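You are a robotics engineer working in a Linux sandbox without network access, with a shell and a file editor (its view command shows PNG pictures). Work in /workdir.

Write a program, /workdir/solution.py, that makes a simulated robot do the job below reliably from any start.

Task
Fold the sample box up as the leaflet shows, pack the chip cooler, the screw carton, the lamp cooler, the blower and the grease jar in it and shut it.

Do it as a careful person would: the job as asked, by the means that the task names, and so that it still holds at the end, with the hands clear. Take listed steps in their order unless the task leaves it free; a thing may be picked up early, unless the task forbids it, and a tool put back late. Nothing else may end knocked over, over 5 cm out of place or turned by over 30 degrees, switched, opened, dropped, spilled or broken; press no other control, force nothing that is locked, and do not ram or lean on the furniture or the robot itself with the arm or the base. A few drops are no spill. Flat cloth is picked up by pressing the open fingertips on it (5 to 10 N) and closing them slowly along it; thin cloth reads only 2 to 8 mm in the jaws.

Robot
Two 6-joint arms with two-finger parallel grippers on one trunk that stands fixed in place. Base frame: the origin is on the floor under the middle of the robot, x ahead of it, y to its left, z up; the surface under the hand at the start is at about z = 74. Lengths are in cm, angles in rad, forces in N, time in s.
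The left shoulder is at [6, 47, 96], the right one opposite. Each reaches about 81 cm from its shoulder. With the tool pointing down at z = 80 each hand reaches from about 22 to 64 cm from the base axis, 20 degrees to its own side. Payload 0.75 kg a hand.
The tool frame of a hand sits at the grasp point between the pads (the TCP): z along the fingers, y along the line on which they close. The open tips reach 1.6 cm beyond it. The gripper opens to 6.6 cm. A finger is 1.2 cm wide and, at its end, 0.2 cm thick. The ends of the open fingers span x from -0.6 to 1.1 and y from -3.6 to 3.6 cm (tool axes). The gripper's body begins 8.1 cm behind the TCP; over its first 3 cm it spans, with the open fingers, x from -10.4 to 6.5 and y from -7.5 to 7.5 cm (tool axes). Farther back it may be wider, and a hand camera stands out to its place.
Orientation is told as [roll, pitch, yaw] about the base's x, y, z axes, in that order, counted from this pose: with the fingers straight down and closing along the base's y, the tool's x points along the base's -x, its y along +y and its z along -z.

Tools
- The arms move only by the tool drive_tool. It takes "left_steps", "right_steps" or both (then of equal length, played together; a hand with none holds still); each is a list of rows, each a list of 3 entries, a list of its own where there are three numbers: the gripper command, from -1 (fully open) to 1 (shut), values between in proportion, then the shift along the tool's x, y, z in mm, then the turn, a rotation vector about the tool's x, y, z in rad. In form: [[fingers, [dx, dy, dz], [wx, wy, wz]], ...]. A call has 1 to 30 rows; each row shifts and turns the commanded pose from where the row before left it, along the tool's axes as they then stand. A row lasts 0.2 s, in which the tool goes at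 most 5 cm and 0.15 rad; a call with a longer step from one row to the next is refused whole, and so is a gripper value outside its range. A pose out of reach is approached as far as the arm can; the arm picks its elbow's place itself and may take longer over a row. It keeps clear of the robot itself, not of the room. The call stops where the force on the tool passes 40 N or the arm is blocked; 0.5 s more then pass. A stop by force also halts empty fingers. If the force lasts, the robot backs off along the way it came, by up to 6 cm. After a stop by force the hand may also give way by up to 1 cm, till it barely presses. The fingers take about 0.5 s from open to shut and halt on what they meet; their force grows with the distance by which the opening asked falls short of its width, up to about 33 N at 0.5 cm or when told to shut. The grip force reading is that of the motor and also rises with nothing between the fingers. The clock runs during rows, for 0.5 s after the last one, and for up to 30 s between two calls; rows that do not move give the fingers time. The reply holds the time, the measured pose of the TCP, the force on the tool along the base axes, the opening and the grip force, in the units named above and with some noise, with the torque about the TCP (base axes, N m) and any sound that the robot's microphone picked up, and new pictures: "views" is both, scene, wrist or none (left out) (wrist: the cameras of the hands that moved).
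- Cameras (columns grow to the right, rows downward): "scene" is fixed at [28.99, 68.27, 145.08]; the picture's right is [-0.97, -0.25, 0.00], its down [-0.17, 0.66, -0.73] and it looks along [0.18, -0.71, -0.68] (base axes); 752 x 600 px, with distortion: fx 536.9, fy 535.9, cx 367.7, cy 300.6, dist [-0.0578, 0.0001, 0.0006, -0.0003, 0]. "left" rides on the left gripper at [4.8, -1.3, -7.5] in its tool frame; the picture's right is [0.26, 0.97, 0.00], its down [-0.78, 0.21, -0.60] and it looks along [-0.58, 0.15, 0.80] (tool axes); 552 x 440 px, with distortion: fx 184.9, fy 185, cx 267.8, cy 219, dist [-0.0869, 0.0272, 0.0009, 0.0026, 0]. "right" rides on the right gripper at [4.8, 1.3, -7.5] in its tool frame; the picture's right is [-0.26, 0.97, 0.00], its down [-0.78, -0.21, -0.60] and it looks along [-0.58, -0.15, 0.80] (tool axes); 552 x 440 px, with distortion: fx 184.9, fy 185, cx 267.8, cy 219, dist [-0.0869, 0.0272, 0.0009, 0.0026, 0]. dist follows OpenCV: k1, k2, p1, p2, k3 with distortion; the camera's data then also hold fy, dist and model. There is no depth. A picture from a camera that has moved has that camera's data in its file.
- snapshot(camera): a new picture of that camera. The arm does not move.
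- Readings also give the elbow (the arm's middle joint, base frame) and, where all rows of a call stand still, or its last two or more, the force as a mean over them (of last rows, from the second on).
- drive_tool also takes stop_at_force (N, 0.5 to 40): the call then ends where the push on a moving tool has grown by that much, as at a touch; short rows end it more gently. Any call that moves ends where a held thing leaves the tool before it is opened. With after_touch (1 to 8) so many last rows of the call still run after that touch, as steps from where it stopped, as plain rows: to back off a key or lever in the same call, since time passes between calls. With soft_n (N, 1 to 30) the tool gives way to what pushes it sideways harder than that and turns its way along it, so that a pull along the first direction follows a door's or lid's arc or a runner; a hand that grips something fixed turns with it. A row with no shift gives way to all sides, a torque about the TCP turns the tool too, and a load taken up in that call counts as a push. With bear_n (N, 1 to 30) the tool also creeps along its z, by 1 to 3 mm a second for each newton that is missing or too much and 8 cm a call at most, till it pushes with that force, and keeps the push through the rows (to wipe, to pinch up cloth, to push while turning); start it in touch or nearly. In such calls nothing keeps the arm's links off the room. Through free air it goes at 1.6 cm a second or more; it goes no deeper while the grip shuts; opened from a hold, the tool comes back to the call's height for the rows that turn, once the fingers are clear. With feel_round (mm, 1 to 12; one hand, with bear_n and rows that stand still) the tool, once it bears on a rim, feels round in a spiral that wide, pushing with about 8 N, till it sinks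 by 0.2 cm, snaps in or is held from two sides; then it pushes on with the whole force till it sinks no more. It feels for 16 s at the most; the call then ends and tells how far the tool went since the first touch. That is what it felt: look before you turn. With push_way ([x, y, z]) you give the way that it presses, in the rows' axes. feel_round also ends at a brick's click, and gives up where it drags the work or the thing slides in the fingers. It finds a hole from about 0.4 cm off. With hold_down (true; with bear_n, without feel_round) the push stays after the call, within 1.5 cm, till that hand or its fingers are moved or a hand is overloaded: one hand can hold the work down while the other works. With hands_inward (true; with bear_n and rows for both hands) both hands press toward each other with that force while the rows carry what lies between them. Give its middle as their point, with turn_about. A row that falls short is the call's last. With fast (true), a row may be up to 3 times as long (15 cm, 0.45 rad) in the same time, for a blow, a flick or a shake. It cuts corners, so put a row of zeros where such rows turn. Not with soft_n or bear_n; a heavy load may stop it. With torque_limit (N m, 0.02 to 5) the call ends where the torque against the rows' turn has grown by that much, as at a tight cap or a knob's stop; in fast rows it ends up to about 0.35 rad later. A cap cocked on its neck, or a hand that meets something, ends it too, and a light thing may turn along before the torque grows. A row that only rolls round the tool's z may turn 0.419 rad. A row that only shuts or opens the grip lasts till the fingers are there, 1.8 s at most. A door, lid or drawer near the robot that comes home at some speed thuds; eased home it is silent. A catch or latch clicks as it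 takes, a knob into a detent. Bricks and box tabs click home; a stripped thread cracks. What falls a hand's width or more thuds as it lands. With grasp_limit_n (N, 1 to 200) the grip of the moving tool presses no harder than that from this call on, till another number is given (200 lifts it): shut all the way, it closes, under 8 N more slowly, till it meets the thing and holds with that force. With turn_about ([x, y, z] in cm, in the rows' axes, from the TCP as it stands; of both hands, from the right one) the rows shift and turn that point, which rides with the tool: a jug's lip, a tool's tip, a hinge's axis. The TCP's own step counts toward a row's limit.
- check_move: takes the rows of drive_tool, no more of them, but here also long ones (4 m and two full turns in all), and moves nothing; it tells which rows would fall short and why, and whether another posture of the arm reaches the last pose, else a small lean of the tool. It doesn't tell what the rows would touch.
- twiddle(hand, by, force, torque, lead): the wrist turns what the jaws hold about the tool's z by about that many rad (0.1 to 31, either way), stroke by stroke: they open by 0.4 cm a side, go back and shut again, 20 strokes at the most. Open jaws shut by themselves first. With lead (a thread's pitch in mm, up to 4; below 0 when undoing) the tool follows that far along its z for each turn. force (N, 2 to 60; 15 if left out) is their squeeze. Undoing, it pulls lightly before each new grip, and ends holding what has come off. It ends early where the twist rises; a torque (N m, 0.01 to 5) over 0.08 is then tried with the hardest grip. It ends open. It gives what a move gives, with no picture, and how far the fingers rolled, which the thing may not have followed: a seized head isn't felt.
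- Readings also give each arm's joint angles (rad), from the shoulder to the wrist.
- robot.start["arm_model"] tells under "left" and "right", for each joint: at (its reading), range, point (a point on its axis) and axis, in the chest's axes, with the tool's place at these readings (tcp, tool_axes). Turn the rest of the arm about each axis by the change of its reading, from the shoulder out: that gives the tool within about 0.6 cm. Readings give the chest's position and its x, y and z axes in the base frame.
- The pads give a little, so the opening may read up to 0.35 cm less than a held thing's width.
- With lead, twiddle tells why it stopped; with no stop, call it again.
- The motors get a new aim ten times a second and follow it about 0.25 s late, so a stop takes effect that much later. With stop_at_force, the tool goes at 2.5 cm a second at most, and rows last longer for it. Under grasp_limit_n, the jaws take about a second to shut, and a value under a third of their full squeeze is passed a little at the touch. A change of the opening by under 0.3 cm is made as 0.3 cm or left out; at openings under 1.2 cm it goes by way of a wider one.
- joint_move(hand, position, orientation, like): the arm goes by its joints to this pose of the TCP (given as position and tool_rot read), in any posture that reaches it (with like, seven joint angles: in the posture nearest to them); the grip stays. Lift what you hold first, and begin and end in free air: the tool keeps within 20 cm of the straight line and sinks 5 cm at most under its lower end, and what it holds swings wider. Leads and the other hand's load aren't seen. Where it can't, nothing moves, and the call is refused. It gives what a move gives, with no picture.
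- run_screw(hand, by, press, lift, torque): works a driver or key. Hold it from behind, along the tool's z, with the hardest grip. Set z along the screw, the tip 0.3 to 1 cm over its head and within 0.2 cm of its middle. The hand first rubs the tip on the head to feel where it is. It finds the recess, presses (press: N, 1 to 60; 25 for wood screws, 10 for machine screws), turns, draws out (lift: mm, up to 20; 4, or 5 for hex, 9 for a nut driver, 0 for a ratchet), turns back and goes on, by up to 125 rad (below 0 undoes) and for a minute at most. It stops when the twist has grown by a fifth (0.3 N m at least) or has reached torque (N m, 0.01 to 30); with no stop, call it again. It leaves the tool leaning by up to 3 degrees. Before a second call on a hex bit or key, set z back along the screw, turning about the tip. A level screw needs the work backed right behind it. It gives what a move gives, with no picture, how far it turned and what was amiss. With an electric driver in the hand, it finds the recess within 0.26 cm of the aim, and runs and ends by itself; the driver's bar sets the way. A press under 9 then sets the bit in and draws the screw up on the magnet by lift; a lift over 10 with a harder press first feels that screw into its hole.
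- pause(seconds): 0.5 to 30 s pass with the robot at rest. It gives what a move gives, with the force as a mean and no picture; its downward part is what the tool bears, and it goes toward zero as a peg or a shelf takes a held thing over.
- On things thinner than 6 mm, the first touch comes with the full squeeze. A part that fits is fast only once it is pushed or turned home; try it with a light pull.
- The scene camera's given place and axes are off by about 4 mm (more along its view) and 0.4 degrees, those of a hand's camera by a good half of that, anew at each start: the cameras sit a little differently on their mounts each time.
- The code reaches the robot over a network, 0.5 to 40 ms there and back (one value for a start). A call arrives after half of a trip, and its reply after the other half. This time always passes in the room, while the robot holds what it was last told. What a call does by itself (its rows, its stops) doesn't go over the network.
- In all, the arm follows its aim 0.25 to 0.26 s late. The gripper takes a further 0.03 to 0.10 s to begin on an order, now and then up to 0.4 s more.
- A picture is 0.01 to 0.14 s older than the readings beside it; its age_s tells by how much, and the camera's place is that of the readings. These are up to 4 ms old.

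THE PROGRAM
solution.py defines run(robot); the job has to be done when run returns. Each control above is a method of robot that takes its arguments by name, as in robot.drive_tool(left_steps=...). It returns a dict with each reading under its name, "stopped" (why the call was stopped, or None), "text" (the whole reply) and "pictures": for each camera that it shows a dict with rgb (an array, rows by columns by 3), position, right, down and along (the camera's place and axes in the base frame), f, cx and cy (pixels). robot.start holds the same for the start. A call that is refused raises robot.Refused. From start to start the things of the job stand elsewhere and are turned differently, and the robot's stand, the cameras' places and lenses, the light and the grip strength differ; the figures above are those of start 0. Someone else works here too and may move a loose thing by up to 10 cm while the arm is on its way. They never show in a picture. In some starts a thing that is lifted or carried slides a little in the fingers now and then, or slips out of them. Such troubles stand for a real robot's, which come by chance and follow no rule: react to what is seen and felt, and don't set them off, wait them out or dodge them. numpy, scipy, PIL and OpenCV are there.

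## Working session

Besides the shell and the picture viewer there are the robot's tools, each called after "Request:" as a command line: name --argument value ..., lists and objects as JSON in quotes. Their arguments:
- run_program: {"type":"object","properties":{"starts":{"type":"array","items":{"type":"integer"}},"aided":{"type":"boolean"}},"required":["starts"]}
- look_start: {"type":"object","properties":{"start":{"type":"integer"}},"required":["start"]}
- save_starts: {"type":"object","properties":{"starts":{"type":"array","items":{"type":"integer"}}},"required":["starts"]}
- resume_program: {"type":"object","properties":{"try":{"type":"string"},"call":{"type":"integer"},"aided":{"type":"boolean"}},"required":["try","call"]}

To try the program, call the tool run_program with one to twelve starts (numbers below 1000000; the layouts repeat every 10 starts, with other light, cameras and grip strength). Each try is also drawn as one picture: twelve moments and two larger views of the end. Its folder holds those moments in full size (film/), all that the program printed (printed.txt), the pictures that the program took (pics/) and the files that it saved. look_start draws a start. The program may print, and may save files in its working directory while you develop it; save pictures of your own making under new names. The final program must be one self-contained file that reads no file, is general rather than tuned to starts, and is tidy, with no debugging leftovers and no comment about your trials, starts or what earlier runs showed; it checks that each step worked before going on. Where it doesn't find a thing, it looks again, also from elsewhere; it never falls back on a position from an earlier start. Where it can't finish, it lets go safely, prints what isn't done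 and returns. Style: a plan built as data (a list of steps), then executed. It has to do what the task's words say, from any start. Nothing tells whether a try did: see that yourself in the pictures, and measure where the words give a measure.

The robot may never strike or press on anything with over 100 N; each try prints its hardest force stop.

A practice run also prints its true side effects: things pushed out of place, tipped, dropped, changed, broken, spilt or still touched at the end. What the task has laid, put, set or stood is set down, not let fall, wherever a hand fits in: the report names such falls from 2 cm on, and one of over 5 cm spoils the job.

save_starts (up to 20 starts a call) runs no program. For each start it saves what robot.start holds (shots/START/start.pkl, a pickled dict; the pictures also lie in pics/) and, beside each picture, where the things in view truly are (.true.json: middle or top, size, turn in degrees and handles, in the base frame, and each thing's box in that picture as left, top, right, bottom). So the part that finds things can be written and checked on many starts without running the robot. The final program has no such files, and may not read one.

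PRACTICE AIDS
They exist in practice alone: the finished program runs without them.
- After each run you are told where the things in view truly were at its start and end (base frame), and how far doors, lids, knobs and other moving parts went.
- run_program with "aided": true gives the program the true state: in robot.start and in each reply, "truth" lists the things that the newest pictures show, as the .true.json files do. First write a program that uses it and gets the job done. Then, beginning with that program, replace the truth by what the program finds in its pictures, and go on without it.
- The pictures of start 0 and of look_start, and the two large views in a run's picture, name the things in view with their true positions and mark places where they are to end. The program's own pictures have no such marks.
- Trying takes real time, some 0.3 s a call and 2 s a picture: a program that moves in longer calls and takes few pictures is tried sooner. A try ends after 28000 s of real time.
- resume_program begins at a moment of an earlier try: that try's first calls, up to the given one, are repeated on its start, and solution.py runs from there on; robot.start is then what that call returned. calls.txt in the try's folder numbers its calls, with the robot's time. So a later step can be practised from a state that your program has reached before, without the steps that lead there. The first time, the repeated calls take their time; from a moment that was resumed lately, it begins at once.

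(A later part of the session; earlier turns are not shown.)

View /tmp/m2.png

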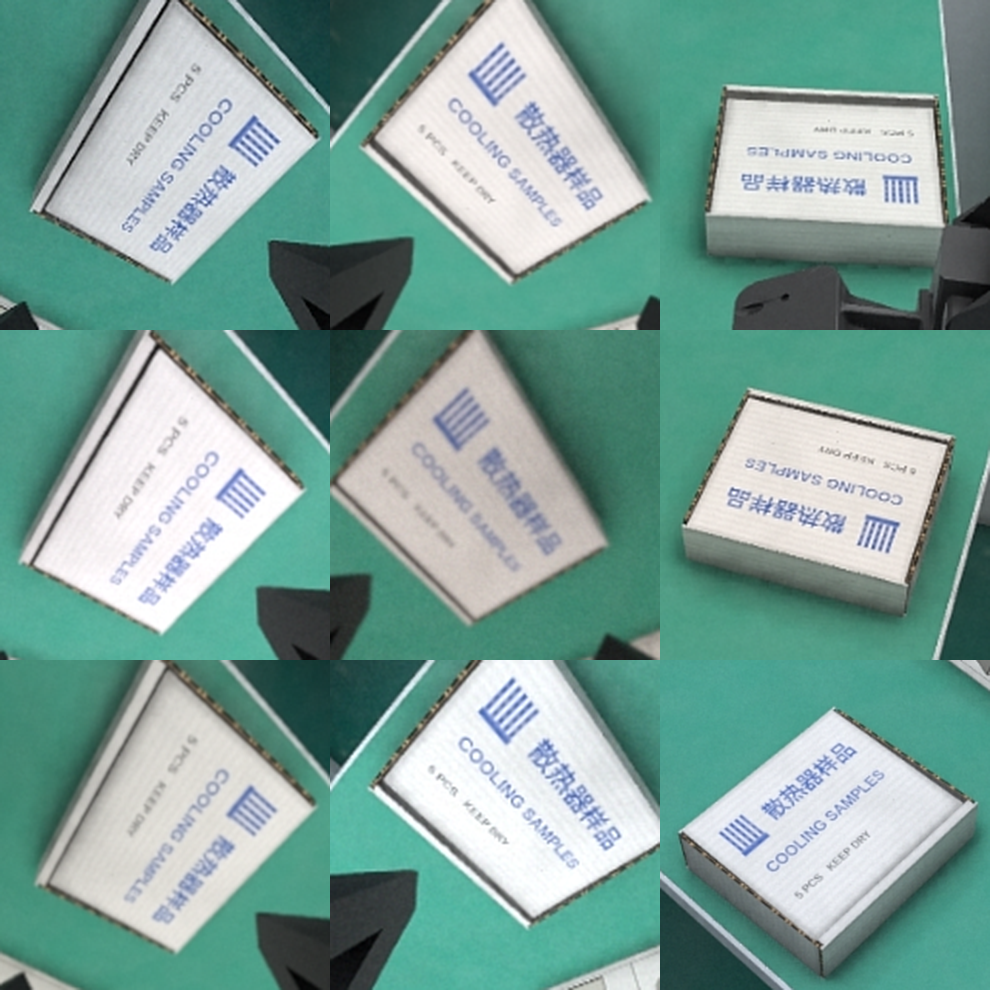

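View /workdir/runs/132_start508/film.png

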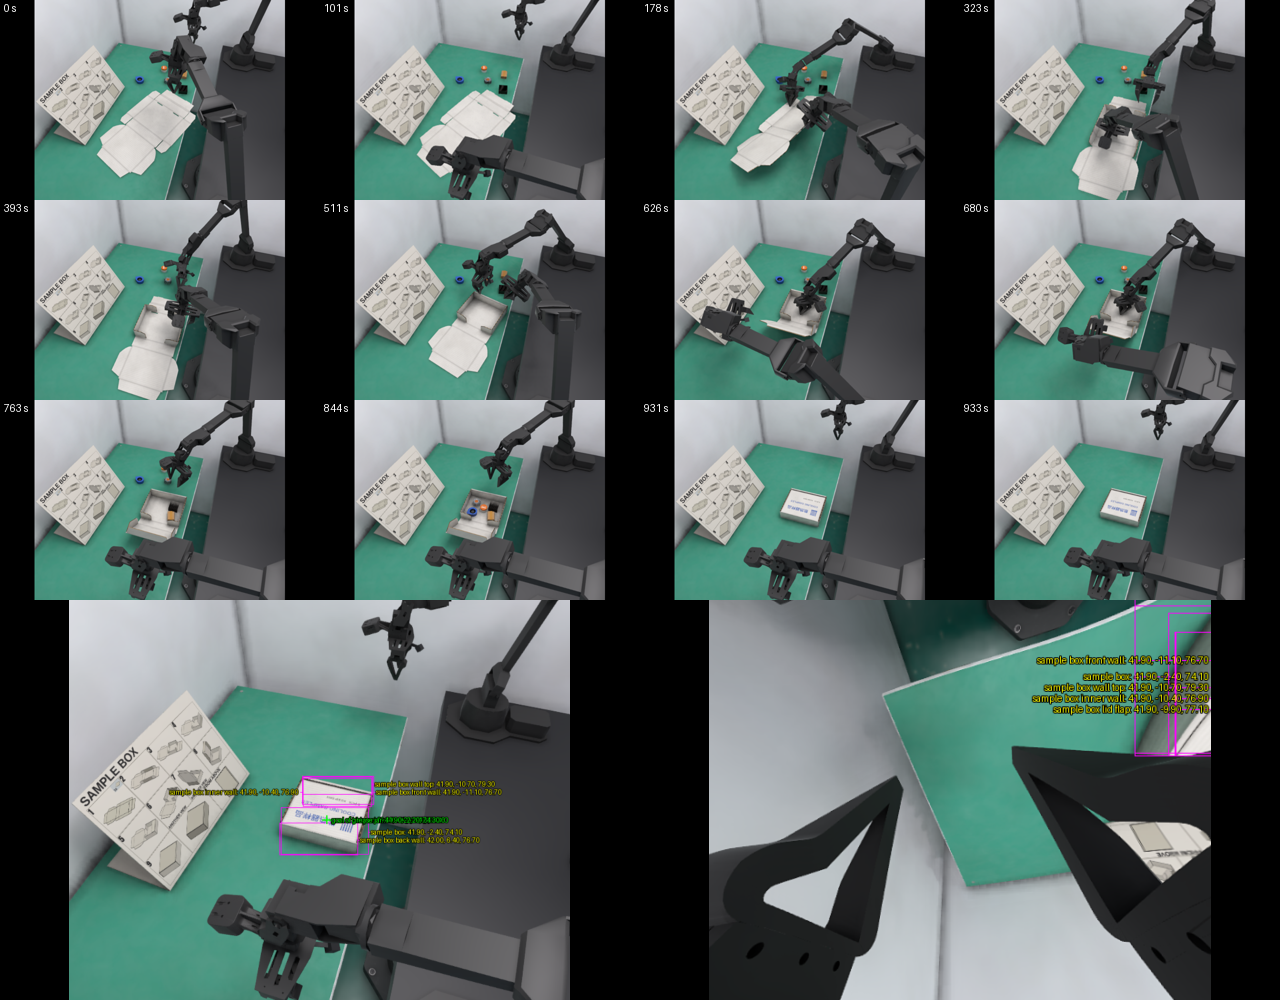

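```bash
cd /workdir; sed -n 1,80p dev/model.py; ls start0 start0/pics; cat runs/132_start508/printed.txt
```

```text
TABLE = 74.0
CARD = 0.28
HX, HY, WALL = 10.15, 8.65, 5.12


def mirrored(pts):
    return [(-x, y) for x, y in pts]


def whole(pts):
    return pts + mirrored(pts)[::-1]


SIDE = [(HX, -8.33), (15.27, -8.33), (15.27, 8.33), (HX, 8.33)]
EAR = [(10.45, 8.33), (15.08, 8.33), (15.08, 12.4), (14.2, 14.2), (10.45, 14.2)]
FRONT_EAR = [(10.45, -8.33), (15.08, -8.33), (15.08, -12.5), (14.2, -14.35), (10.45, -14.35)]
WING = [(9.65, 14.35), (10.9, 14.7), (12.2, 15.8), (13.97, 19.0), (13.97, 27.7), (9.65, 29.48)]
# name: (parent, a point on the crease, the way the panel runs from it, outline on the flat blank)
PANELS = {
    'base': (None, None, None, whole([(HX, -HY), (HX, HY)])),
    'near': ('base', (-HX, 0), (-1, 0), mirrored(SIDE)),
    'far': ('base', (HX, 0), (1, 0), SIDE),
    'near_front': ('near', (0, -8.33), (0, -1), mirrored(FRONT_EAR)),
    'far_front': ('far', (0, -8.33), (0, -1), FRONT_EAR),
    'near_back': ('near', (0, 8.33), (0, 1), mirrored(EAR)),
    'far_back': ('far', (0, 8.33), (0, 1), EAR),
    'front': ('base', (0, -HY), (0, -1), whole([(10.22, -13.77), (10.22, -HY)])),
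    'rim': ('front', (0, -13.77), (0, -1), whole([(9.9, -14.44), (9.9, -13.77)])),
    'inner': ('rim', (0, -14.44), (0, -1), whole([(9.75, -19.42), (9.75, -14.44)])),
    'back': ('base', (0, HY), (0, 1), whole([(HX, HY), (HX, 13.77)])),
    'lid': ('back', (0, 13.77), (0, 1), whole([(9.65, 13.77), (9.65, 30.05)])),
    'near_wing': ('lid', (-9.65, 0), (-1, 0), mirrored(WING)),
    'far_wing': ('lid', (9.65, 0), (1, 0), WING),
    'tuck': ('lid', (0, 30.05), (0, 1), whole([(9.15, 30.05), (8.0, 34.35)])),
}
NAMES = list(PANELS)
IX = {n: i for i, n in enumerate(NAMES)}
SLOT = [(3.8, -8.2), (7.4, -8.2), (7.4, -7.78), (3.8, -7.78)]


def outline(name):
    P = np.array(PANELS[name][3], float)
    Q = np.roll(P, -1, 0)
    return P if np.sum(P[:, 0] * Q[:, 1] - P[:, 1] * Q[:, 0]) > 0 else P[::-1]


OUTLINES = [outline(n) for n in NAMES]


def panel_frames(B, q):
    """Where each panel's flat coordinates lie, for base pose B and crease angles q (degrees)."""
    F = [B]
    for i, n in enumerate(NAMES[1:], 1):
        parent, p, d, _ = PANELS[n]
        a = rad(q[i])
        c, s = math.cos(a), math.sin(a)
        u, w = np.array([d[0], d[1], 0.0]), np.array([0, 0, 1.0])
        R = np.eye(3) + (c - 1) * (np.outer(u, u) + np.outer(w, w)) + s * (np.outer(w, u) - np.outer(u, w))
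        p = np.array([p[0], p[1], 0.0])
        F.append(F[IX[parent]] @ pose(R, p - R @ p))
    return np.array(F)


def edge_samples(gap=0.6):
    """Points on the panels' edges: panel, x, y, outward x, y, and the panel beyond (-1 at a cut edge)."""
    out = []
    for i, P in enumerate(OUTLINES):
        for a, b in zip(P, np.roll(P, -1, 0)):
            L = np.linalg.norm(b - a)
            t = (b - a) / L
            n = np.array([t[1], -t[0]])
            k = max(1, int(L / gap))
            for f in (np.arange(k) + 0.5) / k:
                p = a + f * (b - a)
                other = [j for j, Q in enumerate(OUTLINES) if j != i and within(Q, (p + 0.03 * n)[None])[0]]
                if NAMES[i] == 'inner' and n[1] < -0.9 and 3.95 < abs(p[0]) < 7.3:
                    p = p + 0.3 * n
                out.append([i, *p, *n, other[0] if other else -1])
    for sx in (1, -1):
        for x in np.arange(4.05, 7.2, 0.5):
start0:
pics

start0/pics:
000_left.json
000_left.png
000_right.json
000_right.png
000_scene.json
000_scene.png
The box is folded, packed and shut.
```

Request:
run_program --starts '[600,711,822,933,1044,1155,1266,1377,1488,1599]'

```text
start 600: the program ran to its end; ended at 964 s after 520 calls; force stops 0; side effects: none; picture: runs/133_start600/film.png
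truly, at the start (base frame, cm): sample box middle [41.3, 3.5, 74.1], turned 4.0 degrees; chip cooler middle [34.8, -24.4, 75.2], turned -83.0 degrees; sample box inside top [41.3, 3.7, 74.3], turned 4.0 degrees; screw carton middle [39.9, -33.1, 75.1], turned -101.0 degrees; lamp cooler middle [47.6, -24.3, 75.2], turned -84.0 degrees; blower middle [55.8, -20.5, 75.0], turned -103.0 degrees; grease jar middle [53.2, -37.1, 75.4], turned -64.0 degrees; sample box left side middle [28.6, 2.6, 74.1], turned to 0.0 degrees (shut 90.0, open 0.0); sample box left front ear middle [29.4, -8.6, 74.1], turned to -0.0 degrees (shut 90.0, open 0.0); sample box left back ear middle [27.9, 13.8, 74.1], turned to 0.0 degrees (shut 90.0, open 0.0); sample box front wall middle [42.1, -7.7, 74.1], turned to -0.0 degrees (shut 90.0, open 0.0); sample box wall top middle [42.3, -10.6, 74.1], turned to -0.0 degrees (shut 90.0, open 0.0); sample box back wall middle [40.6, 14.7, 74.1], turned to -0.0 degrees (shut 90.0, open 0.0); sample box inner wall middle [42.5, -13.4, 74.1], turned to -0.0 degrees (shut 90.0, open 0.0); sample box left lid wing middle [28.2, 24.9, 74.1], turned to 0.0 degrees (shut 90.0, open 0.0); sample box right side middle [54.0, 4.4, 74.1], turned to 0.0 degrees (shut 90.0, open 0.0)
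truly, at the end (base frame, cm): sample box middle [41.6, -1.9, 74.1], turned 1.0 degrees; sample box inside top [41.6, -1.8, 74.3], turned 1.0 degrees; sample box wall top middle [41.7, -10.3, 79.3], turned to 78.0 degrees (shut 90.0, open 0.0); sample box front wall middle [41.7, -10.6, 76.7], turned to 89.6 degrees (shut 90.0, open 0.0); sample box inner wall middle [41.7, -9.9, 76.9], turned to 101.0 degrees (shut 90.0, open 0.0); sample box back wall middle [41.4, 6.7, 76.7], turned to 89.9 degrees (shut 90.0, open 0.0)
truly, parts that move: sample box left side turns from 90 (shut) to 0 (open) degrees: 0 at the start, -0.1 to 140.5 on the way, 89.7 at the end; sample box left front ear turns from 90 (shut) to 0 (open) degrees: -0 at the start, -9.3 to 166.4 on the way, 89.6 at the end; sample box left back ear turns from 90 (shut) to 0 (open) degrees: 0 at the start, -9.5 to 165.2 on the way, 89.5 at the end; sample box front wall turns from 90 (shut) to 0 (open) degrees: -0 at the start, -0 to 90.6 on the way, 89.6 at the end; sample box wall top turns from 90 (shut) to 0 (open) degrees: -0 at the start, -0 to 79.5 on the way, 78 at the end; sample box back wall turns from 90 (shut) to 0 (open) degrees: -0 at the start, -1.8 to 90.5 on the way, 89.9 at the end; sample box inner wall turns from 90 (shut) to 0 (open) degrees: -0 at the start, -0 to 126.1 on the way, 101 at the end; sample box left lid wing turns from 90 (shut) to 0 (open) degrees: 0 at the start, -0.1 to 158.5 on the way, 93.6 at the end
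The box is folded, packed and shut.

start 711: the program ran to its end; ended at 982 s after 525 calls; force stops 0; side effects: none; picture: runs/133_start711/film.png
truly, at the start (base frame, cm): sample box middle [42.0, 3.9, 74.1], turned 13.0 degrees; chip cooler middle [36.5, -21.9, 75.2], turned -65.0 degrees; sample box inside top [42.0, 4.0, 74.3], turned 13.0 degrees; screw carton middle [42.6, -34.2, 75.1], turned -107.0 degrees; lamp cooler middle [46.3, -25.4, 75.2], turned -98.0 degrees; blower middle [60.3, -19.6, 75.0], turned -125.0 degrees; grease jar middle [57.0, -35.9, 75.4], turned -105.0 degrees; sample box left side middle [29.6, 1.0, 74.1], turned to 0.0 degrees (shut 90.0, open 0.0); sample box left front ear middle [32.1, -9.9, 74.1], turned to -0.0 degrees (shut 90.0, open 0.0); sample box left back ear middle [27.1, 11.9, 74.1], turned to 0.0 degrees (shut 90.0, open 0.0); sample box front wall middle [44.5, -7.1, 74.1], turned to -0.0 degrees (shut 90.0, open 0.0); sample box back wall middle [39.5, 14.8, 74.1], turned to -0.0 degrees (shut 90.0, open 0.0); sample box wall top middle [45.2, -9.9, 74.1], turned to -0.0 degrees (shut 90.0, open 0.0); sample box inner wall middle [45.8, -12.6, 74.1], turned to -0.0 degrees (shut 90.0, open 0.0); sample box left lid wing middle [25.6, 23.0, 74.1], turned to 0.0 degrees (shut 90.0, open 0.0); sample box right side middle [54.4, 6.7, 74.1], turned to 0.0 degrees (shut 90.0, open 0.0)
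truly, at the end (base frame, cm): sample box middle [41.2, -1.8, 74.1], turned 1.0 degrees; sample box inside top [41.2, -1.7, 74.3], turned 1.0 degrees; sample box wall top middle [41.3, -10.2, 79.3], turned to 83.0 degrees (shut 90.0, open 0.0); sample box front wall middle [41.4, -10.5, 76.7], turned to 89.5 degrees (shut 90.0, open 0.0); sample box inner wall middle [41.3, -9.8, 76.8], turned to 96.2 degrees (shut 90.0, open 0.0); sample box back wall middle [41.1, 6.8, 76.7], turned to 89.9 degrees (shut 90.0, open 0.0)
truly, parts that move: sample box left side turns from 90 (shut) to 0 (open) degrees: 0 at the start, 0 to 139 on the way, 89.6 at the end; sample box left front ear turns from 90 (shut) to 0 (open) degrees: -0 at the start, -6.7 to 166.6 on the way, 89.6 at the end; sample box left back ear turns from 90 (shut) to 0 (open) degrees: 0 at the start, -6.8 to 165.3 on the way, 90.1 at the end; sample box front wall turns from 90 (shut) to 0 (open) degrees: -0 at the start, -0 to 90.6 on the way, 89.5 at the end; sample box back wall turns from 90 (shut) to 0 (open) degrees: -0 at the start, -1.7 to 90.5 on the way, 89.9 at the end; sample box wall top turns from 90 (shut) to 0 (open) degrees: -0 at the start, -0 to 84.6 on the way, 83 at the end; sample box inner wall turns from 90 (shut) to 0 (open) degrees: -0 at the start, -0 to 124.9 on the way, 96.2 at the end; sample box left lid wing turns from 90 (shut) to 0 (open) degrees: 0 at the start, -0.2 to 159.8 on the way, 95.2 at the end
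The box is folded, packed and shut.

start 822: the program ran to its end; ended at 958 s after 519 calls; force stops 0; side effects: none; picture: runs/133_start822/film.png
truly, at the start (base frame, cm): sample box middle [45.5, 3.9, 74.1], turned 0.0 degrees; chip cooler middle [34.9, -27.6, 75.2], turned -71.0 degrees; sample box inside top [45.5, 4.0, 74.3], turned 0.0 degrees; screw carton middle [46.1, -31.2, 75.1], turned -122.0 degrees; lamp cooler middle [48.9, -22.2, 75.2], turned -76.0 degrees; blower middle [59.6, -18.5, 75.0], turned -126.0 degrees; grease jar middle [57.7, -33.8, 75.4], turned -109.0 degrees; sample box left side middle [32.8, 3.9, 74.1], turned to 0.0 degrees (shut 90.0, open 0.0); sample box left front ear middle [32.8, -7.4, 74.1], turned to -0.0 degrees (shut 90.0, open 0.0); sample box left back ear middle [32.9, 15.1, 74.1], turned to 0.0 degrees (shut 90.0, open 0.0); sample box front wall middle [45.5, -7.4, 74.1], turned to -0.0 degrees (shut 90.0, open 0.0); sample box wall top middle [45.5, -10.3, 74.1], turned to -0.0 degrees (shut 90.0, open 0.0); sample box back wall middle [45.6, 15.1, 74.1], turned to -0.0 degrees (shut 90.0, open 0.0); sample box inner wall middle [45.5, -13.1, 74.1], turned to -0.0 degrees (shut 90.0, open 0.0); sample box right side middle [58.2, 3.8, 74.1], turned to 0.0 degrees (shut 90.0, open 0.0); sample box left lid wing middle [33.9, 26.1, 74.1], turned to 0.0 degrees (shut 90.0, open 0.0)
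truly, at the end (base frame, cm): sample box middle [40.9, -2.2, 74.1], turned 1.0 degrees; sample box inside top [40.9, -2.1, 74.3], turned 1.0 degrees; sample box wall top middle [41.0, -10.6, 79.3], turned to 82.8 degrees (shut 90.0, open 0.0); sample box front wall middle [41.0, -10.9, 76.7], turned to 89.5 degrees (shut 90.0, open 0.0); sample box inner wall middle [41.0, -10.2, 76.8], turned to 96.3 degrees (shut 90.0, open 0.0); sample box back wall middle [40.8, 6.4, 76.7], turned to 89.7 degrees (shut 90.0, open 0.0)
truly, parts that move: sample box left side turns from 90 (shut) to 0 (open) degrees: 0 at the start, 0 to 140.9 on the way, 89.5 at the end; sample box left front ear turns from 90 (shut) to 0 (open) degrees: -0 at the start, -10.1 to 169.7 on the way, 89.6 at the end; sample box left back ear turns from 90 (shut) to 0 (open) degrees: 0 at the start, -10.3 to 165.7 on the way, 89.6 at the end; sample box front wall turns from 90 (shut) to 0 (open) degrees: -0 at the start, -0 to 90.7 on the way, 89.5 at the end; sample box wall top turns from 90 (shut) to 0 (open) degrees: -0 at the start, -0 to 84.5 on the way, 82.8 at the end; sample box back wall turns from 90 (shut) to 0 (open) degrees: -0 at the start, -1.7 to 90.5 on the way, 89.7 at the end; sample box inner wall turns from 90 (shut) to 0 (open) degrees: -0 at the start, -0 to 125.2 on the way, 96.3 at the end; sample box right side turns from 90 (shut) to 0 (open) degrees: 0 at the start, 0 to 137.9 on the way, 89.5 at the end
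The box is folded, packed and shut.

start 933: the program ran to its end; ended at 938 s after 497 calls; force stops 0; side effects: none; picture: runs/133_start933/film.png
truly, at the start (base frame, cm): sample box middle [43.2, 5.6, 74.1], turned 6.0 degrees; chip cooler middle [33.5, -22.9, 75.2], turned -62.0 degrees; sample box inside top [43.2, 5.8, 74.3], turned 6.0 degrees; screw carton middle [35.7, -34.8, 75.1], turned -73.0 degrees; lamp cooler middle [47.2, -22.1, 75.2], turned -85.0 degrees; blower middle [55.6, -20.0, 75.0], turned -75.0 degrees; grease jar middle [54.6, -37.5, 75.4], turned -120.0 degrees; sample box left side middle [30.6, 4.4, 74.1], turned to 0.0 degrees (shut 90.0, open 0.0); sample box left back ear middle [29.5, 15.5, 74.1], turned to 0.0 degrees (shut 90.0, open 0.0); sample box left front ear middle [31.7, -6.8, 74.1], turned to -0.0 degrees (shut 90.0, open 0.0); sample box back wall middle [42.1, 16.8, 74.1], turned to -0.0 degrees (shut 90.0, open 0.0); sample box front wall middle [44.3, -5.6, 74.1], turned to -0.0 degrees (shut 90.0, open 0.0); sample box wall top middle [44.6, -8.5, 74.1], turned to -0.0 degrees (shut 90.0, open 0.0); sample box left lid wing middle [29.4, 26.6, 74.1], turned to 0.0 degrees (shut 90.0, open 0.0); sample box inner wall middle [44.9, -11.3, 74.1], turned to -0.0 degrees (shut 90.0, open 0.0); sample box lid middle [41.1, 27.4, 74.1], turned to 0.0 degrees (shut 90.0, open 0.0)
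truly, at the end (base frame, cm): sample box middle [40.7, -1.5, 74.1], turned 1.0 degrees; sample box inside top [40.7, -1.4, 74.3], turned 1.0 degrees; sample box wall top middle [40.8, -9.9, 79.3], turned to 82.3 degrees (shut 90.0, open 0.0); sample box front wall middle [40.8, -10.2, 76.7], turned to 89.5 degrees (shut 90.0, open 0.0); sample box inner wall middle [40.8, -9.5, 76.8], turned to 96.8 degrees (shut 90.0, open 0.0); sample box back wall middle [40.5, 7.1, 76.7], turned to 90.0 degrees (shut 90.0, open 0.0)
truly, parts that move: sample box left side turns from 90 (shut) to 0 (open) degrees: 0 at the start, 0 to 139.2 on the way, 89.5 at the end; sample box left back ear turns from 90 (shut) to 0 (open) degrees: 0 at the start, -6.8 to 167.2 on the way, 89.6 at the end; sample box left front ear turns from 90 (shut) to 0 (open) degrees: -0 at the start, -6.8 to 166.1 on the way, 89.8 at the end; sample box back wall turns from 90 (shut) to 0 (open) degrees: -0 at the start, -1.7 to 90.5 on the way, 90 at the end; sample box front wall turns from 90 (shut) to 0 (open) degrees: -0 at the start, -0 to 90.6 on the way, 89.5 at the end; sample box wall top turns from 90 (shut) to 0 (open) degrees: -0 at the start, -0 to 84 on the way, 82.3 at the end; sample box left lid wing turns from 90 (shut) to 0 (open) degrees: 0 at the start, 0 to 156 on the way, 92.7 at the end; sample box inner wall turns from 90 (shut) to 0 (open) degrees: -0 at the start, -0 to 125.5 on the way, 96.8 at the end
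The box is folded, packed and shut.

start 1044: the program ran to its end; ended at 921 s after 486 calls; force stops 0; side effects: none; picture: runs/133_start1044/film.png
truly, at the start (base frame, cm): sample box middle [41.3, 7.0, 74.1], turned -9.0 degrees; chip cooler middle [37.5, -23.6, 75.2], turned -95.0 degrees; sample box inside top [41.3, 7.2, 74.3], turned -9.0 degrees; screw carton middle [36.5, -35.3, 75.1], turned -85.0 degrees; lamp cooler middle [48.1, -20.3, 75.2], turned -67.0 degrees; blower middle [55.9, -26.2, 75.0], turned -68.0 degrees; grease jar middle [48.8, -33.4, 75.4], turned -93.0 degrees; sample box left front ear middle [27.0, -2.2, 74.1], turned to -0.0 degrees (shut 90.0, open 0.0); sample box left side middle [28.7, 8.9, 74.1], turned to 0.0 degrees (shut 90.0, open 0.0); sample box front wall middle [39.6, -4.1, 74.1], turned to -0.0 degrees (shut 90.0, open 0.0); sample box wall top middle [39.1, -7.0, 74.1], turned to -0.0 degrees (shut 90.0, open 0.0); sample box inner wall middle [38.7, -9.8, 74.1], turned to -0.0 degrees (shut 90.0, open 0.0); sample box left back ear middle [30.5, 20.0, 74.1], turned to 0.0 degrees (shut 90.0, open 0.0); sample box back wall middle [43.0, 18.1, 74.1], turned to -0.0 degrees (shut 90.0, open 0.0); sample box right front ear middle [52.1, -6.1, 74.1], turned to -0.0 degrees (shut 90.0, open 0.0); sample box right side middle [53.9, 5.0, 74.1], turned to 0.0 degrees (shut 90.0, open 0.0)
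truly, at the end (base frame, cm): sample box middle [40.8, -2.1, 74.1], turned 0.0 degrees; sample box inside top [40.8, -1.9, 74.3], turned 0.0 degrees; sample box wall top middle [40.8, -10.5, 79.3], turned to 79.6 degrees (shut 90.0, open 0.0); sample box front wall middle [40.8, -10.8, 76.7], turned to 89.5 degrees (shut 90.0, open 0.0); sample box inner wall middle [40.8, -10.1, 76.9], turned to 99.4 degrees (shut 90.0, open 0.0); sample box back wall middle [40.8, 6.6, 76.7], turned to 90.0 degrees (shut 90.0, open 0.0)
truly, parts that move: sample box left front ear turns from 90 (shut) to 0 (open) degrees: -0 at the start, -9.5 to 166.6 on the way, 89.6 at the end; sample box left side turns from 90 (shut) to 0 (open) degrees: 0 at the start, 0 to 140.6 on the way, 89.5 at the end; sample box front wall turns from 90 (shut) to 0 (open) degrees: -0 at the start, -0 to 90.6 on the way, 89.5 at the end; sample box wall top turns from 90 (shut) to 0 (open) degrees: -0 at the start, -0 to 81.3 on the way, 79.6 at the end; sample box inner wall turns from 90 (shut) to 0 (open) degrees: -0 at the start, -0 to 125.4 on the way, 99.4 at the end; sample box left back ear turns from 90 (shut) to 0 (open) degrees: 0 at the start, -9.7 to 167 on the way, 89.4 at the end; sample box back wall turns from 90 (shut) to 0 (open) degrees: -0 at the start, -1.6 to 90.5 on the way, 90 at the end; sample box right front ear turns from 90 (shut) to 0 (open) degrees: -0 at the start, -11.8 to 166.7 on the way, 89.6 at the end
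The box is folded, packed and shut.

start 1155: the program ran to its end; ended at 942 s after 514 calls; force stops 0; side effects: none; picture: runs/133_start1155/film.png
truly, at the start (base frame, cm): sample box middle [44.3, 5.5, 74.1], turned -1.0 degrees; chip cooler middle [40.8, -25.3, 75.2], turned -91.0 degrees; sample box inside top [44.3, 5.7, 74.3], turned -1.0 degrees; screw carton middle [49.3, -33.8, 75.1], turned -88.0 degrees; lamp cooler middle [49.5, -19.9, 75.2], turned -71.0 degrees; blower middle [60.0, -19.5, 75.0], turned -92.0 degrees; grease jar middle [48.3, -26.9, 75.4], turned -87.0 degrees; sample box left side middle [31.6, 5.6, 74.1], turned to 0.0 degrees (shut 90.0, open 0.0); sample box left front ear middle [31.5, -5.6, 74.1], turned to -0.0 degrees (shut 90.0, open 0.0); sample box left back ear middle [31.8, 16.8, 74.1], turned to 0.0 degrees (shut 90.0, open 0.0); sample box inner wall middle [44.1, -11.5, 74.1], turned to -0.0 degrees (shut 90.0, open 0.0); sample box wall top middle [44.2, -8.6, 74.1], turned to -0.0 degrees (shut 90.0, open 0.0); sample box front wall middle [44.2, -5.7, 74.1], turned to -0.0 degrees (shut 90.0, open 0.0); sample box back wall middle [44.5, 16.7, 74.1], turned to -0.0 degrees (shut 90.0, open 0.0); sample box left lid wing middle [32.9, 27.9, 74.1], turned to 0.0 degrees (shut 90.0, open 0.0); sample box right front ear middle [56.9, -5.9, 74.1], turned to -0.0 degrees (shut 90.0, open 0.0)
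truly, at the end (base frame, cm): sample box middle [40.7, -2.0, 74.1], turned 1.0 degrees; sample box inside top [40.7, -1.8, 74.3], turned 1.0 degrees; sample box wall top middle [40.8, -10.3, 79.3], turned to 80.0 degrees (shut 90.0, open 0.0); sample box front wall middle [40.8, -10.7, 76.7], turned to 89.5 degrees (shut 90.0, open 0.0); sample box inner wall middle [40.8, -10.0, 76.9], turned to 99.1 degrees (shut 90.0, open 0.0); sample box back wall middle [40.6, 6.7, 76.7], turned to 89.4 degrees (shut 90.0, open 0.0)
truly, parts that move: sample box left side turns from 90 (shut) to 0 (open) degrees: 0 at the start, 0 to 141.1 on the way, 89.6 at the end; sample box left front ear turns from 90 (shut) to 0 (open) degrees: -0 at the start, -10.6 to 166 on the way, 89.6 at the end; sample box left back ear turns from 90 (shut) to 0 (open) degrees: 0 at the start, -10.9 to 168.5 on the way, 90 at the end; sample box inner wall turns from 90 (shut) to 0 (open) degrees: -0 at the start, -0 to 124.6 on the way, 99.1 at the end; sample box wall top turns from 90 (shut) to 0 (open) degrees: -0 at the start, -0 to 81.4 on the way, 80 at the end; sample box front wall turns from 90 (shut) to 0 (open) degrees: -0 at the start, -0 to 90.6 on the way, 89.5 at the end; sample box back wall turns from 90 (shut) to 0 (open) degrees: -0 at the start, -1.8 to 90.5 on the way, 89.4 at the end; sample box left lid wing turns from 90 (shut) to 0 (open) degrees: 0 at the start, -0.1 to 158.9 on the way, 94.8 at the end
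The box is folded, packed and shut.

start 1266: the program ran to its end; ended at 951 s after 508 calls; force stops 0; side effects: none; picture: runs/133_start1266/film.png
truly, at the start (base frame, cm): sample box middle [46.0, 6.7, 74.1], turned -11.0 degrees; chip cooler middle [38.1, -25.0, 75.2], turned -96.0 degrees; sample box inside top [46.1, 6.9, 74.3], turned -11.0 degrees; screw carton middle [50.5, -34.7, 75.1], turned -117.0 degrees; lamp cooler middle [48.2, -24.3, 75.2], turned -84.0 degrees; blower middle [61.3, -17.0, 75.0], turned -97.0 degrees; grease jar middle [57.6, -36.2, 75.4], turned -120.0 degrees; sample box left front ear middle [31.4, -1.8, 74.1], turned to -0.0 degrees (shut 90.0, open 0.0); sample box left side middle [33.6, 9.2, 74.1], turned to 0.0 degrees (shut 90.0, open 0.0); sample box front wall middle [43.8, -4.3, 74.1], turned to -0.0 degrees (shut 90.0, open 0.0); sample box wall top middle [43.3, -7.1, 74.1], turned to -0.0 degrees (shut 90.0, open 0.0); sample box inner wall middle [42.7, -9.9, 74.1], turned to -0.0 degrees (shut 90.0, open 0.0); sample box left back ear middle [35.8, 20.2, 74.1], turned to 0.0 degrees (shut 90.0, open 0.0); sample box back wall middle [48.3, 17.7, 74.1], turned to -0.0 degrees (shut 90.0, open 0.0); sample box right front ear middle [56.3, -6.8, 74.1], turned to -0.0 degrees (shut 90.0, open 0.0); sample box right side middle [58.5, 4.2, 74.1], turned to 0.0 degrees (shut 90.0, open 0.0)
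truly, at the end (base frame, cm): sample box middle [41.4, -1.5, 74.1], turned 1.0 degrees; sample box inside top [41.4, -1.4, 74.3], turned 1.0 degrees; sample box wall top middle [41.5, -9.9, 79.3], turned to 80.7 degrees (shut 90.0, open 0.0); sample box front wall middle [41.5, -10.2, 76.7], turned to 89.5 degrees (shut 90.0, open 0.0); sample box inner wall middle [41.5, -9.5, 76.9], turned to 98.4 degrees (shut 90.0, open 0.0); sample box lid flap middle [41.5, -9.1, 76.5], turned to 86.2 degrees (shut 90.0, open 0.0); sample box back wall middle [41.2, 7.2, 76.7], turned to 88.6 degrees (shut 90.0, open 0.0)
truly, parts that move: sample box left front ear turns from 90 (shut) to 0 (open) degrees: -0 at the start, -9.4 to 165.9 on the way, 89.6 at the end; sample box left side turns from 90 (shut) to 0 (open) degrees: 0 at the start, 0 to 140.6 on the way, 89.6 at the end; sample box front wall turns from 90 (shut) to 0 (open) degrees: -0 at the start, -0 to 90.6 on the way, 89.5 at the end; sample box wall top turns from 90 (shut) to 0 (open) degrees: -0 at the start, -0 to 82.3 on the way, 80.7 at the end; sample box inner wall turns from 90 (shut) to 0 (open) degrees: -0 at the start, -0 to 127 on the way, 98.4 at the end; sample box left back ear turns from 90 (shut) to 0 (open) degrees: 0 at the start, -9.6 to 167.5 on the way, 90 at the end; sample box back wall turns from 90 (shut) to 0 (open) degrees: -0 at the start, -1.7 to 90.5 on the way, 88.6 at the end; sample box right front ear turns from 90 (shut) to 0 (open) degrees: -0 at the start, -14.2 to 168.7 on the way, 89.8 at the end
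The box is folded, packed and shut.

start 1377: the program ran to its end; ended at 973 s after 509 calls; force stops 0; side effects: none; picture: runs/133_start1377/film.png
truly, at the start (base frame, cm): sample box middle [47.7, 5.3, 74.1], turned -3.0 degrees; chip cooler middle [38.0, -20.7, 75.2], turned -107.0 degrees; sample box inside top [47.7, 5.5, 74.3], turned -3.0 degrees; screw carton middle [40.5, -32.7, 75.1], turned -101.0 degrees; lamp cooler middle [49.4, -21.7, 75.2], turned -74.0 degrees; blower middle [57.9, -20.9, 75.0], turned -125.0 degrees; grease jar middle [64.0, -30.4, 75.4], turned -112.0 degrees; sample box left side middle [35.0, 6.0, 74.1], turned to 0.0 degrees (shut 90.0, open 0.0); sample box left front ear middle [34.4, -5.2, 74.1], turned to -0.0 degrees (shut 90.0, open 0.0); sample box left back ear middle [35.6, 17.2, 74.1], turned to 0.0 degrees (shut 90.0, open 0.0); sample box front wall middle [47.1, -5.9, 74.1], turned to -0.0 degrees (shut 90.0, open 0.0); sample box inner wall middle [46.8, -11.6, 74.1], turned to -0.0 degrees (shut 90.0, open 0.0); sample box wall top middle [46.9, -8.8, 74.1], turned to -0.0 degrees (shut 90.0, open 0.0); sample box back wall middle [48.3, 16.5, 74.1], turned to -0.0 degrees (shut 90.0, open 0.0); sample box left lid wing middle [37.3, 28.2, 74.1], turned to 0.0 degrees (shut 90.0, open 0.0); sample box right front ear middle [59.8, -6.6, 74.1], turned to -0.0 degrees (shut 90.0, open 0.0)
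truly, at the end (base frame, cm): sample box middle [40.8, -1.8, 74.1], turned 2.0 degrees; sample box inside top [40.8, -1.6, 74.3], turned 2.0 degrees; sample box wall top middle [41.0, -10.1, 79.3], turned to 78.0 degrees (shut 90.0, open 0.0); sample box front wall middle [41.0, -10.4, 76.7], turned to 89.6 degrees (shut 90.0, open 0.0); sample box inner wall middle [41.0, -9.7, 76.9], turned to 101.0 degrees (shut 90.0, open 0.0); sample box back wall middle [40.5, 6.9, 76.7], turned to 89.0 degrees (shut 90.0, open 0.0)
truly, parts that move: sample box left side turns from 90 (shut) to 0 (open) degrees: 0 at the start, 0 to 141.3 on the way, 89.5 at the end; sample box left front ear turns from 90 (shut) to 0 (open) degrees: -0 at the start, -11.1 to 167.4 on the way, 89.6 at the end; sample box left back ear turns from 90 (shut) to 0 (open) degrees: 0 at the start, -11.3 to 168.6 on the way, 89.5 at the end; sample box front wall turns from 90 (shut) to 0 (open) degrees: -0 at the start, -0 to 90.6 on the way, 89.6 at the end; sample box inner wall turns from 90 (shut) to 0 (open) degrees: -0 at the start, -0 to 126.1 on the way, 101 at the end; sample box wall top turns from 90 (shut) to 0 (open) degrees: -0 at the start, -0 to 79.7 on the way, 78 at the end; sample box back wall turns from 90 (shut) to 0 (open) degrees: -0 at the start, -1.8 to 90.5 on the way, 89 at the end; sample box left lid wing turns from 90 (shut) to 0 (open) degrees: 0 at the start, -0.2 to 158.7 on the way, 94 at the end
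The box is folded, packed and shut.

start 1488: the program ran to its end; ended at 947 s after 523 calls; force stops 0; side effects: none; picture: runs/133_start1488/film.png
truly, at the start (base frame, cm): sample box middle [43.1, 4.1, 74.1], turned -23.0 degrees; chip cooler middle [35.2, -19.4, 75.2], turned -79.0 degrees; sample box inside top [43.1, 4.2, 74.3], turned -23.0 degrees; screw carton middle [37.5, -32.5, 75.1], turned -84.0 degrees; lamp cooler middle [45.8, -23.9, 75.2], turned -129.0 degrees; blower middle [62.5, -19.5, 75.0], turned -63.0 degrees; grease jar middle [51.0, -33.5, 75.4], turned -76.0 degrees; sample box front wall middle [38.7, -6.3, 74.1], turned to -0.0 degrees (shut 90.0, open 0.0); sample box left front ear middle [27.0, -1.3, 74.1], turned to -0.0 degrees (shut 90.0, open 0.0); sample box left side middle [31.4, 9.0, 74.1], turned to 0.0 degrees (shut 90.0, open 0.0); sample box wall top middle [37.6, -8.9, 74.1], turned to -0.0 degrees (shut 90.0, open 0.0); sample box inner wall middle [36.5, -11.5, 74.1], turned to -0.0 degrees (shut 90.0, open 0.0); sample box back wall middle [47.5, 14.4, 74.1], turned to -0.0 degrees (shut 90.0, open 0.0); sample box left back ear middle [35.7, 19.3, 74.1], turned to 0.0 degrees (shut 90.0, open 0.0); sample box right front ear middle [50.4, -11.2, 74.1], turned to -0.0 degrees (shut 90.0, open 0.0); sample box right side middle [54.8, -0.9, 74.1], turned to 0.0 degrees (shut 90.0, open 0.0)
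truly, at the end (base frame, cm): sample box middle [41.2, -2.1, 74.1], turned 0.0 degrees; sample box inside top [41.2, -1.9, 74.3], turned 0.0 degrees; sample box wall top middle [41.2, -10.5, 79.3], turned to 81.9 degrees (shut 90.0, open 0.0); sample box front wall middle [41.2, -10.8, 76.7], turned to 89.5 degrees (shut 90.0, open 0.0); sample box inner wall middle [41.2, -10.1, 76.8], turned to 97.3 degrees (shut 90.0, open 0.0); sample box back wall middle [41.1, 6.5, 76.7], turned to 90.0 degrees (shut 90.0, open 0.0)
truly, parts that move: sample box front wall turns from 90 (shut) to 0 (open) degrees: -0 at the start, -0 to 90.6 on the way, 89.5 at the end; sample box left front ear turns from 90 (shut) to 0 (open) degrees: -0 at the start, -8.5 to 165.7 on the way, 89.6 at the end; sample box left side turns from 90 (shut) to 0 (open) degrees: 0 at the start, 0 to 140.2 on the way, 89.5 at the end; sample box wall top turns from 90 (shut) to 0 (open) degrees: -0 at the start, -0 to 83.2 on the way, 81.9 at the end; sample box inner wall turns from 90 (shut) to 0 (open) degrees: -0 at the start, -0 to 125 on the way, 97.3 at the end; sample box back wall turns from 90 (shut) to 0 (open) degrees: -0 at the start, -1.8 to 90.5 on the way, 90 at the end; sample box left back ear turns from 90 (shut) to 0 (open) degrees: 0 at the start, -8.8 to 165.8 on the way, 89.6 at the end; sample box right front ear turns from 90 (shut) to 0 (open) degrees: -0 at the start, -12.4 to 167.2 on the way, 89.6 at the end
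The box is folded, packed and shut.

start 1599: the program ran to its end; ended at 957 s after 502 calls; force stops 0; side effects: none; picture: runs/133_start1599/film.png
truly, at the start (base frame, cm): sample box middle [42.6, 2.2, 74.1], turned -15.0 degrees; chip cooler middle [37.8, -20.7, 75.2], turned -95.0 degrees; sample box inside top [42.7, 2.4, 74.3], turned -15.0 degrees; screw carton middle [33.6, -32.4, 75.1], turned -96.0 degrees; lamp cooler middle [48.7, -23.3, 75.2], turned -96.0 degrees; blower middle [58.6, -18.1, 75.0], turned -102.0 degrees; grease jar middle [48.9, -35.5, 75.4], turned -87.0 degrees; sample box left front ear middle [27.4, -5.3, 74.1], turned to -0.0 degrees (shut 90.0, open 0.0); sample box left side middle [30.3, 5.5, 74.1], turned to 0.0 degrees (shut 90.0, open 0.0); sample box front wall middle [39.7, -8.6, 74.1], turned to -0.0 degrees (shut 90.0, open 0.0); sample box wall top middle [38.9, -11.4, 74.1], turned to -0.0 degrees (shut 90.0, open 0.0); sample box inner wall middle [38.2, -14.2, 74.1], turned to -0.0 degrees (shut 90.0, open 0.0); sample box left back ear middle [33.3, 16.3, 74.1], turned to 0.0 degrees (shut 90.0, open 0.0); sample box back wall middle [45.6, 13.0, 74.1], turned to -0.0 degrees (shut 90.0, open 0.0); sample box right front ear middle [52.0, -12.0, 74.1], turned to -0.0 degrees (shut 90.0, open 0.0); sample box right side middle [54.9, -1.1, 74.1], turned to 0.0 degrees (shut 90.0, open 0.0)
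truly, at the end (base frame, cm): sample box middle [41.2, -1.6, 74.1], turned 1.0 degrees; sample box inside top [41.2, -1.4, 74.3], turned 1.0 degrees; sample box wall top middle [41.2, -10.0, 79.3], turned to 80.3 degrees (shut 90.0, open 0.0); sample box front wall middle [41.3, -10.3, 76.7], turned to 89.5 degrees (shut 90.0, open 0.0); sample box inner wall middle [41.2, -9.6, 76.9], turned to 98.8 degrees (shut 90.0, open 0.0); sample box back wall middle [41.1, 7.1, 76.7], turned to 89.5 degrees (shut 90.0, open 0.0)
truly, parts that move: sample box left front ear turns from 90 (shut) to 0 (open) degrees: -0 at the start, -9.1 to 165.5 on the way, 89.6 at the end; sample box left side turns from 90 (shut) to 0 (open) degrees: 0 at the start, 0 to 140.4 on the way, 89.6 at the end; sample box front wall turns from 90 (shut) to 0 (open) degrees: -0 at the start, -0 to 90.6 on the way, 89.5 at the end; sample box wall top turns from 90 (shut) to 0 (open) degrees: -0 at the start, -0 to 81.7 on the way, 80.3 at the end; sample box inner wall turns from 90 (shut) to 0 (open) degrees: -0 at the start, -0 to 125.4 on the way, 98.8 at the end; sample box left back ear turns from 90 (shut) to 0 (open) degrees: 0 at the start, -9.4 to 166 on the way, 90.1 at the end; sample box back wall turns from 90 (shut) to 0 (open) degrees: -0 at the start, -1.8 to 90.5 on the way, 89.5 at the end; sample box right front ear turns from 90 (shut) to 0 (open) degrees: -0 at the start, -11.6 to 166.1 on the way, 89.9 at the end
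The box is folded, packed and shut.
```

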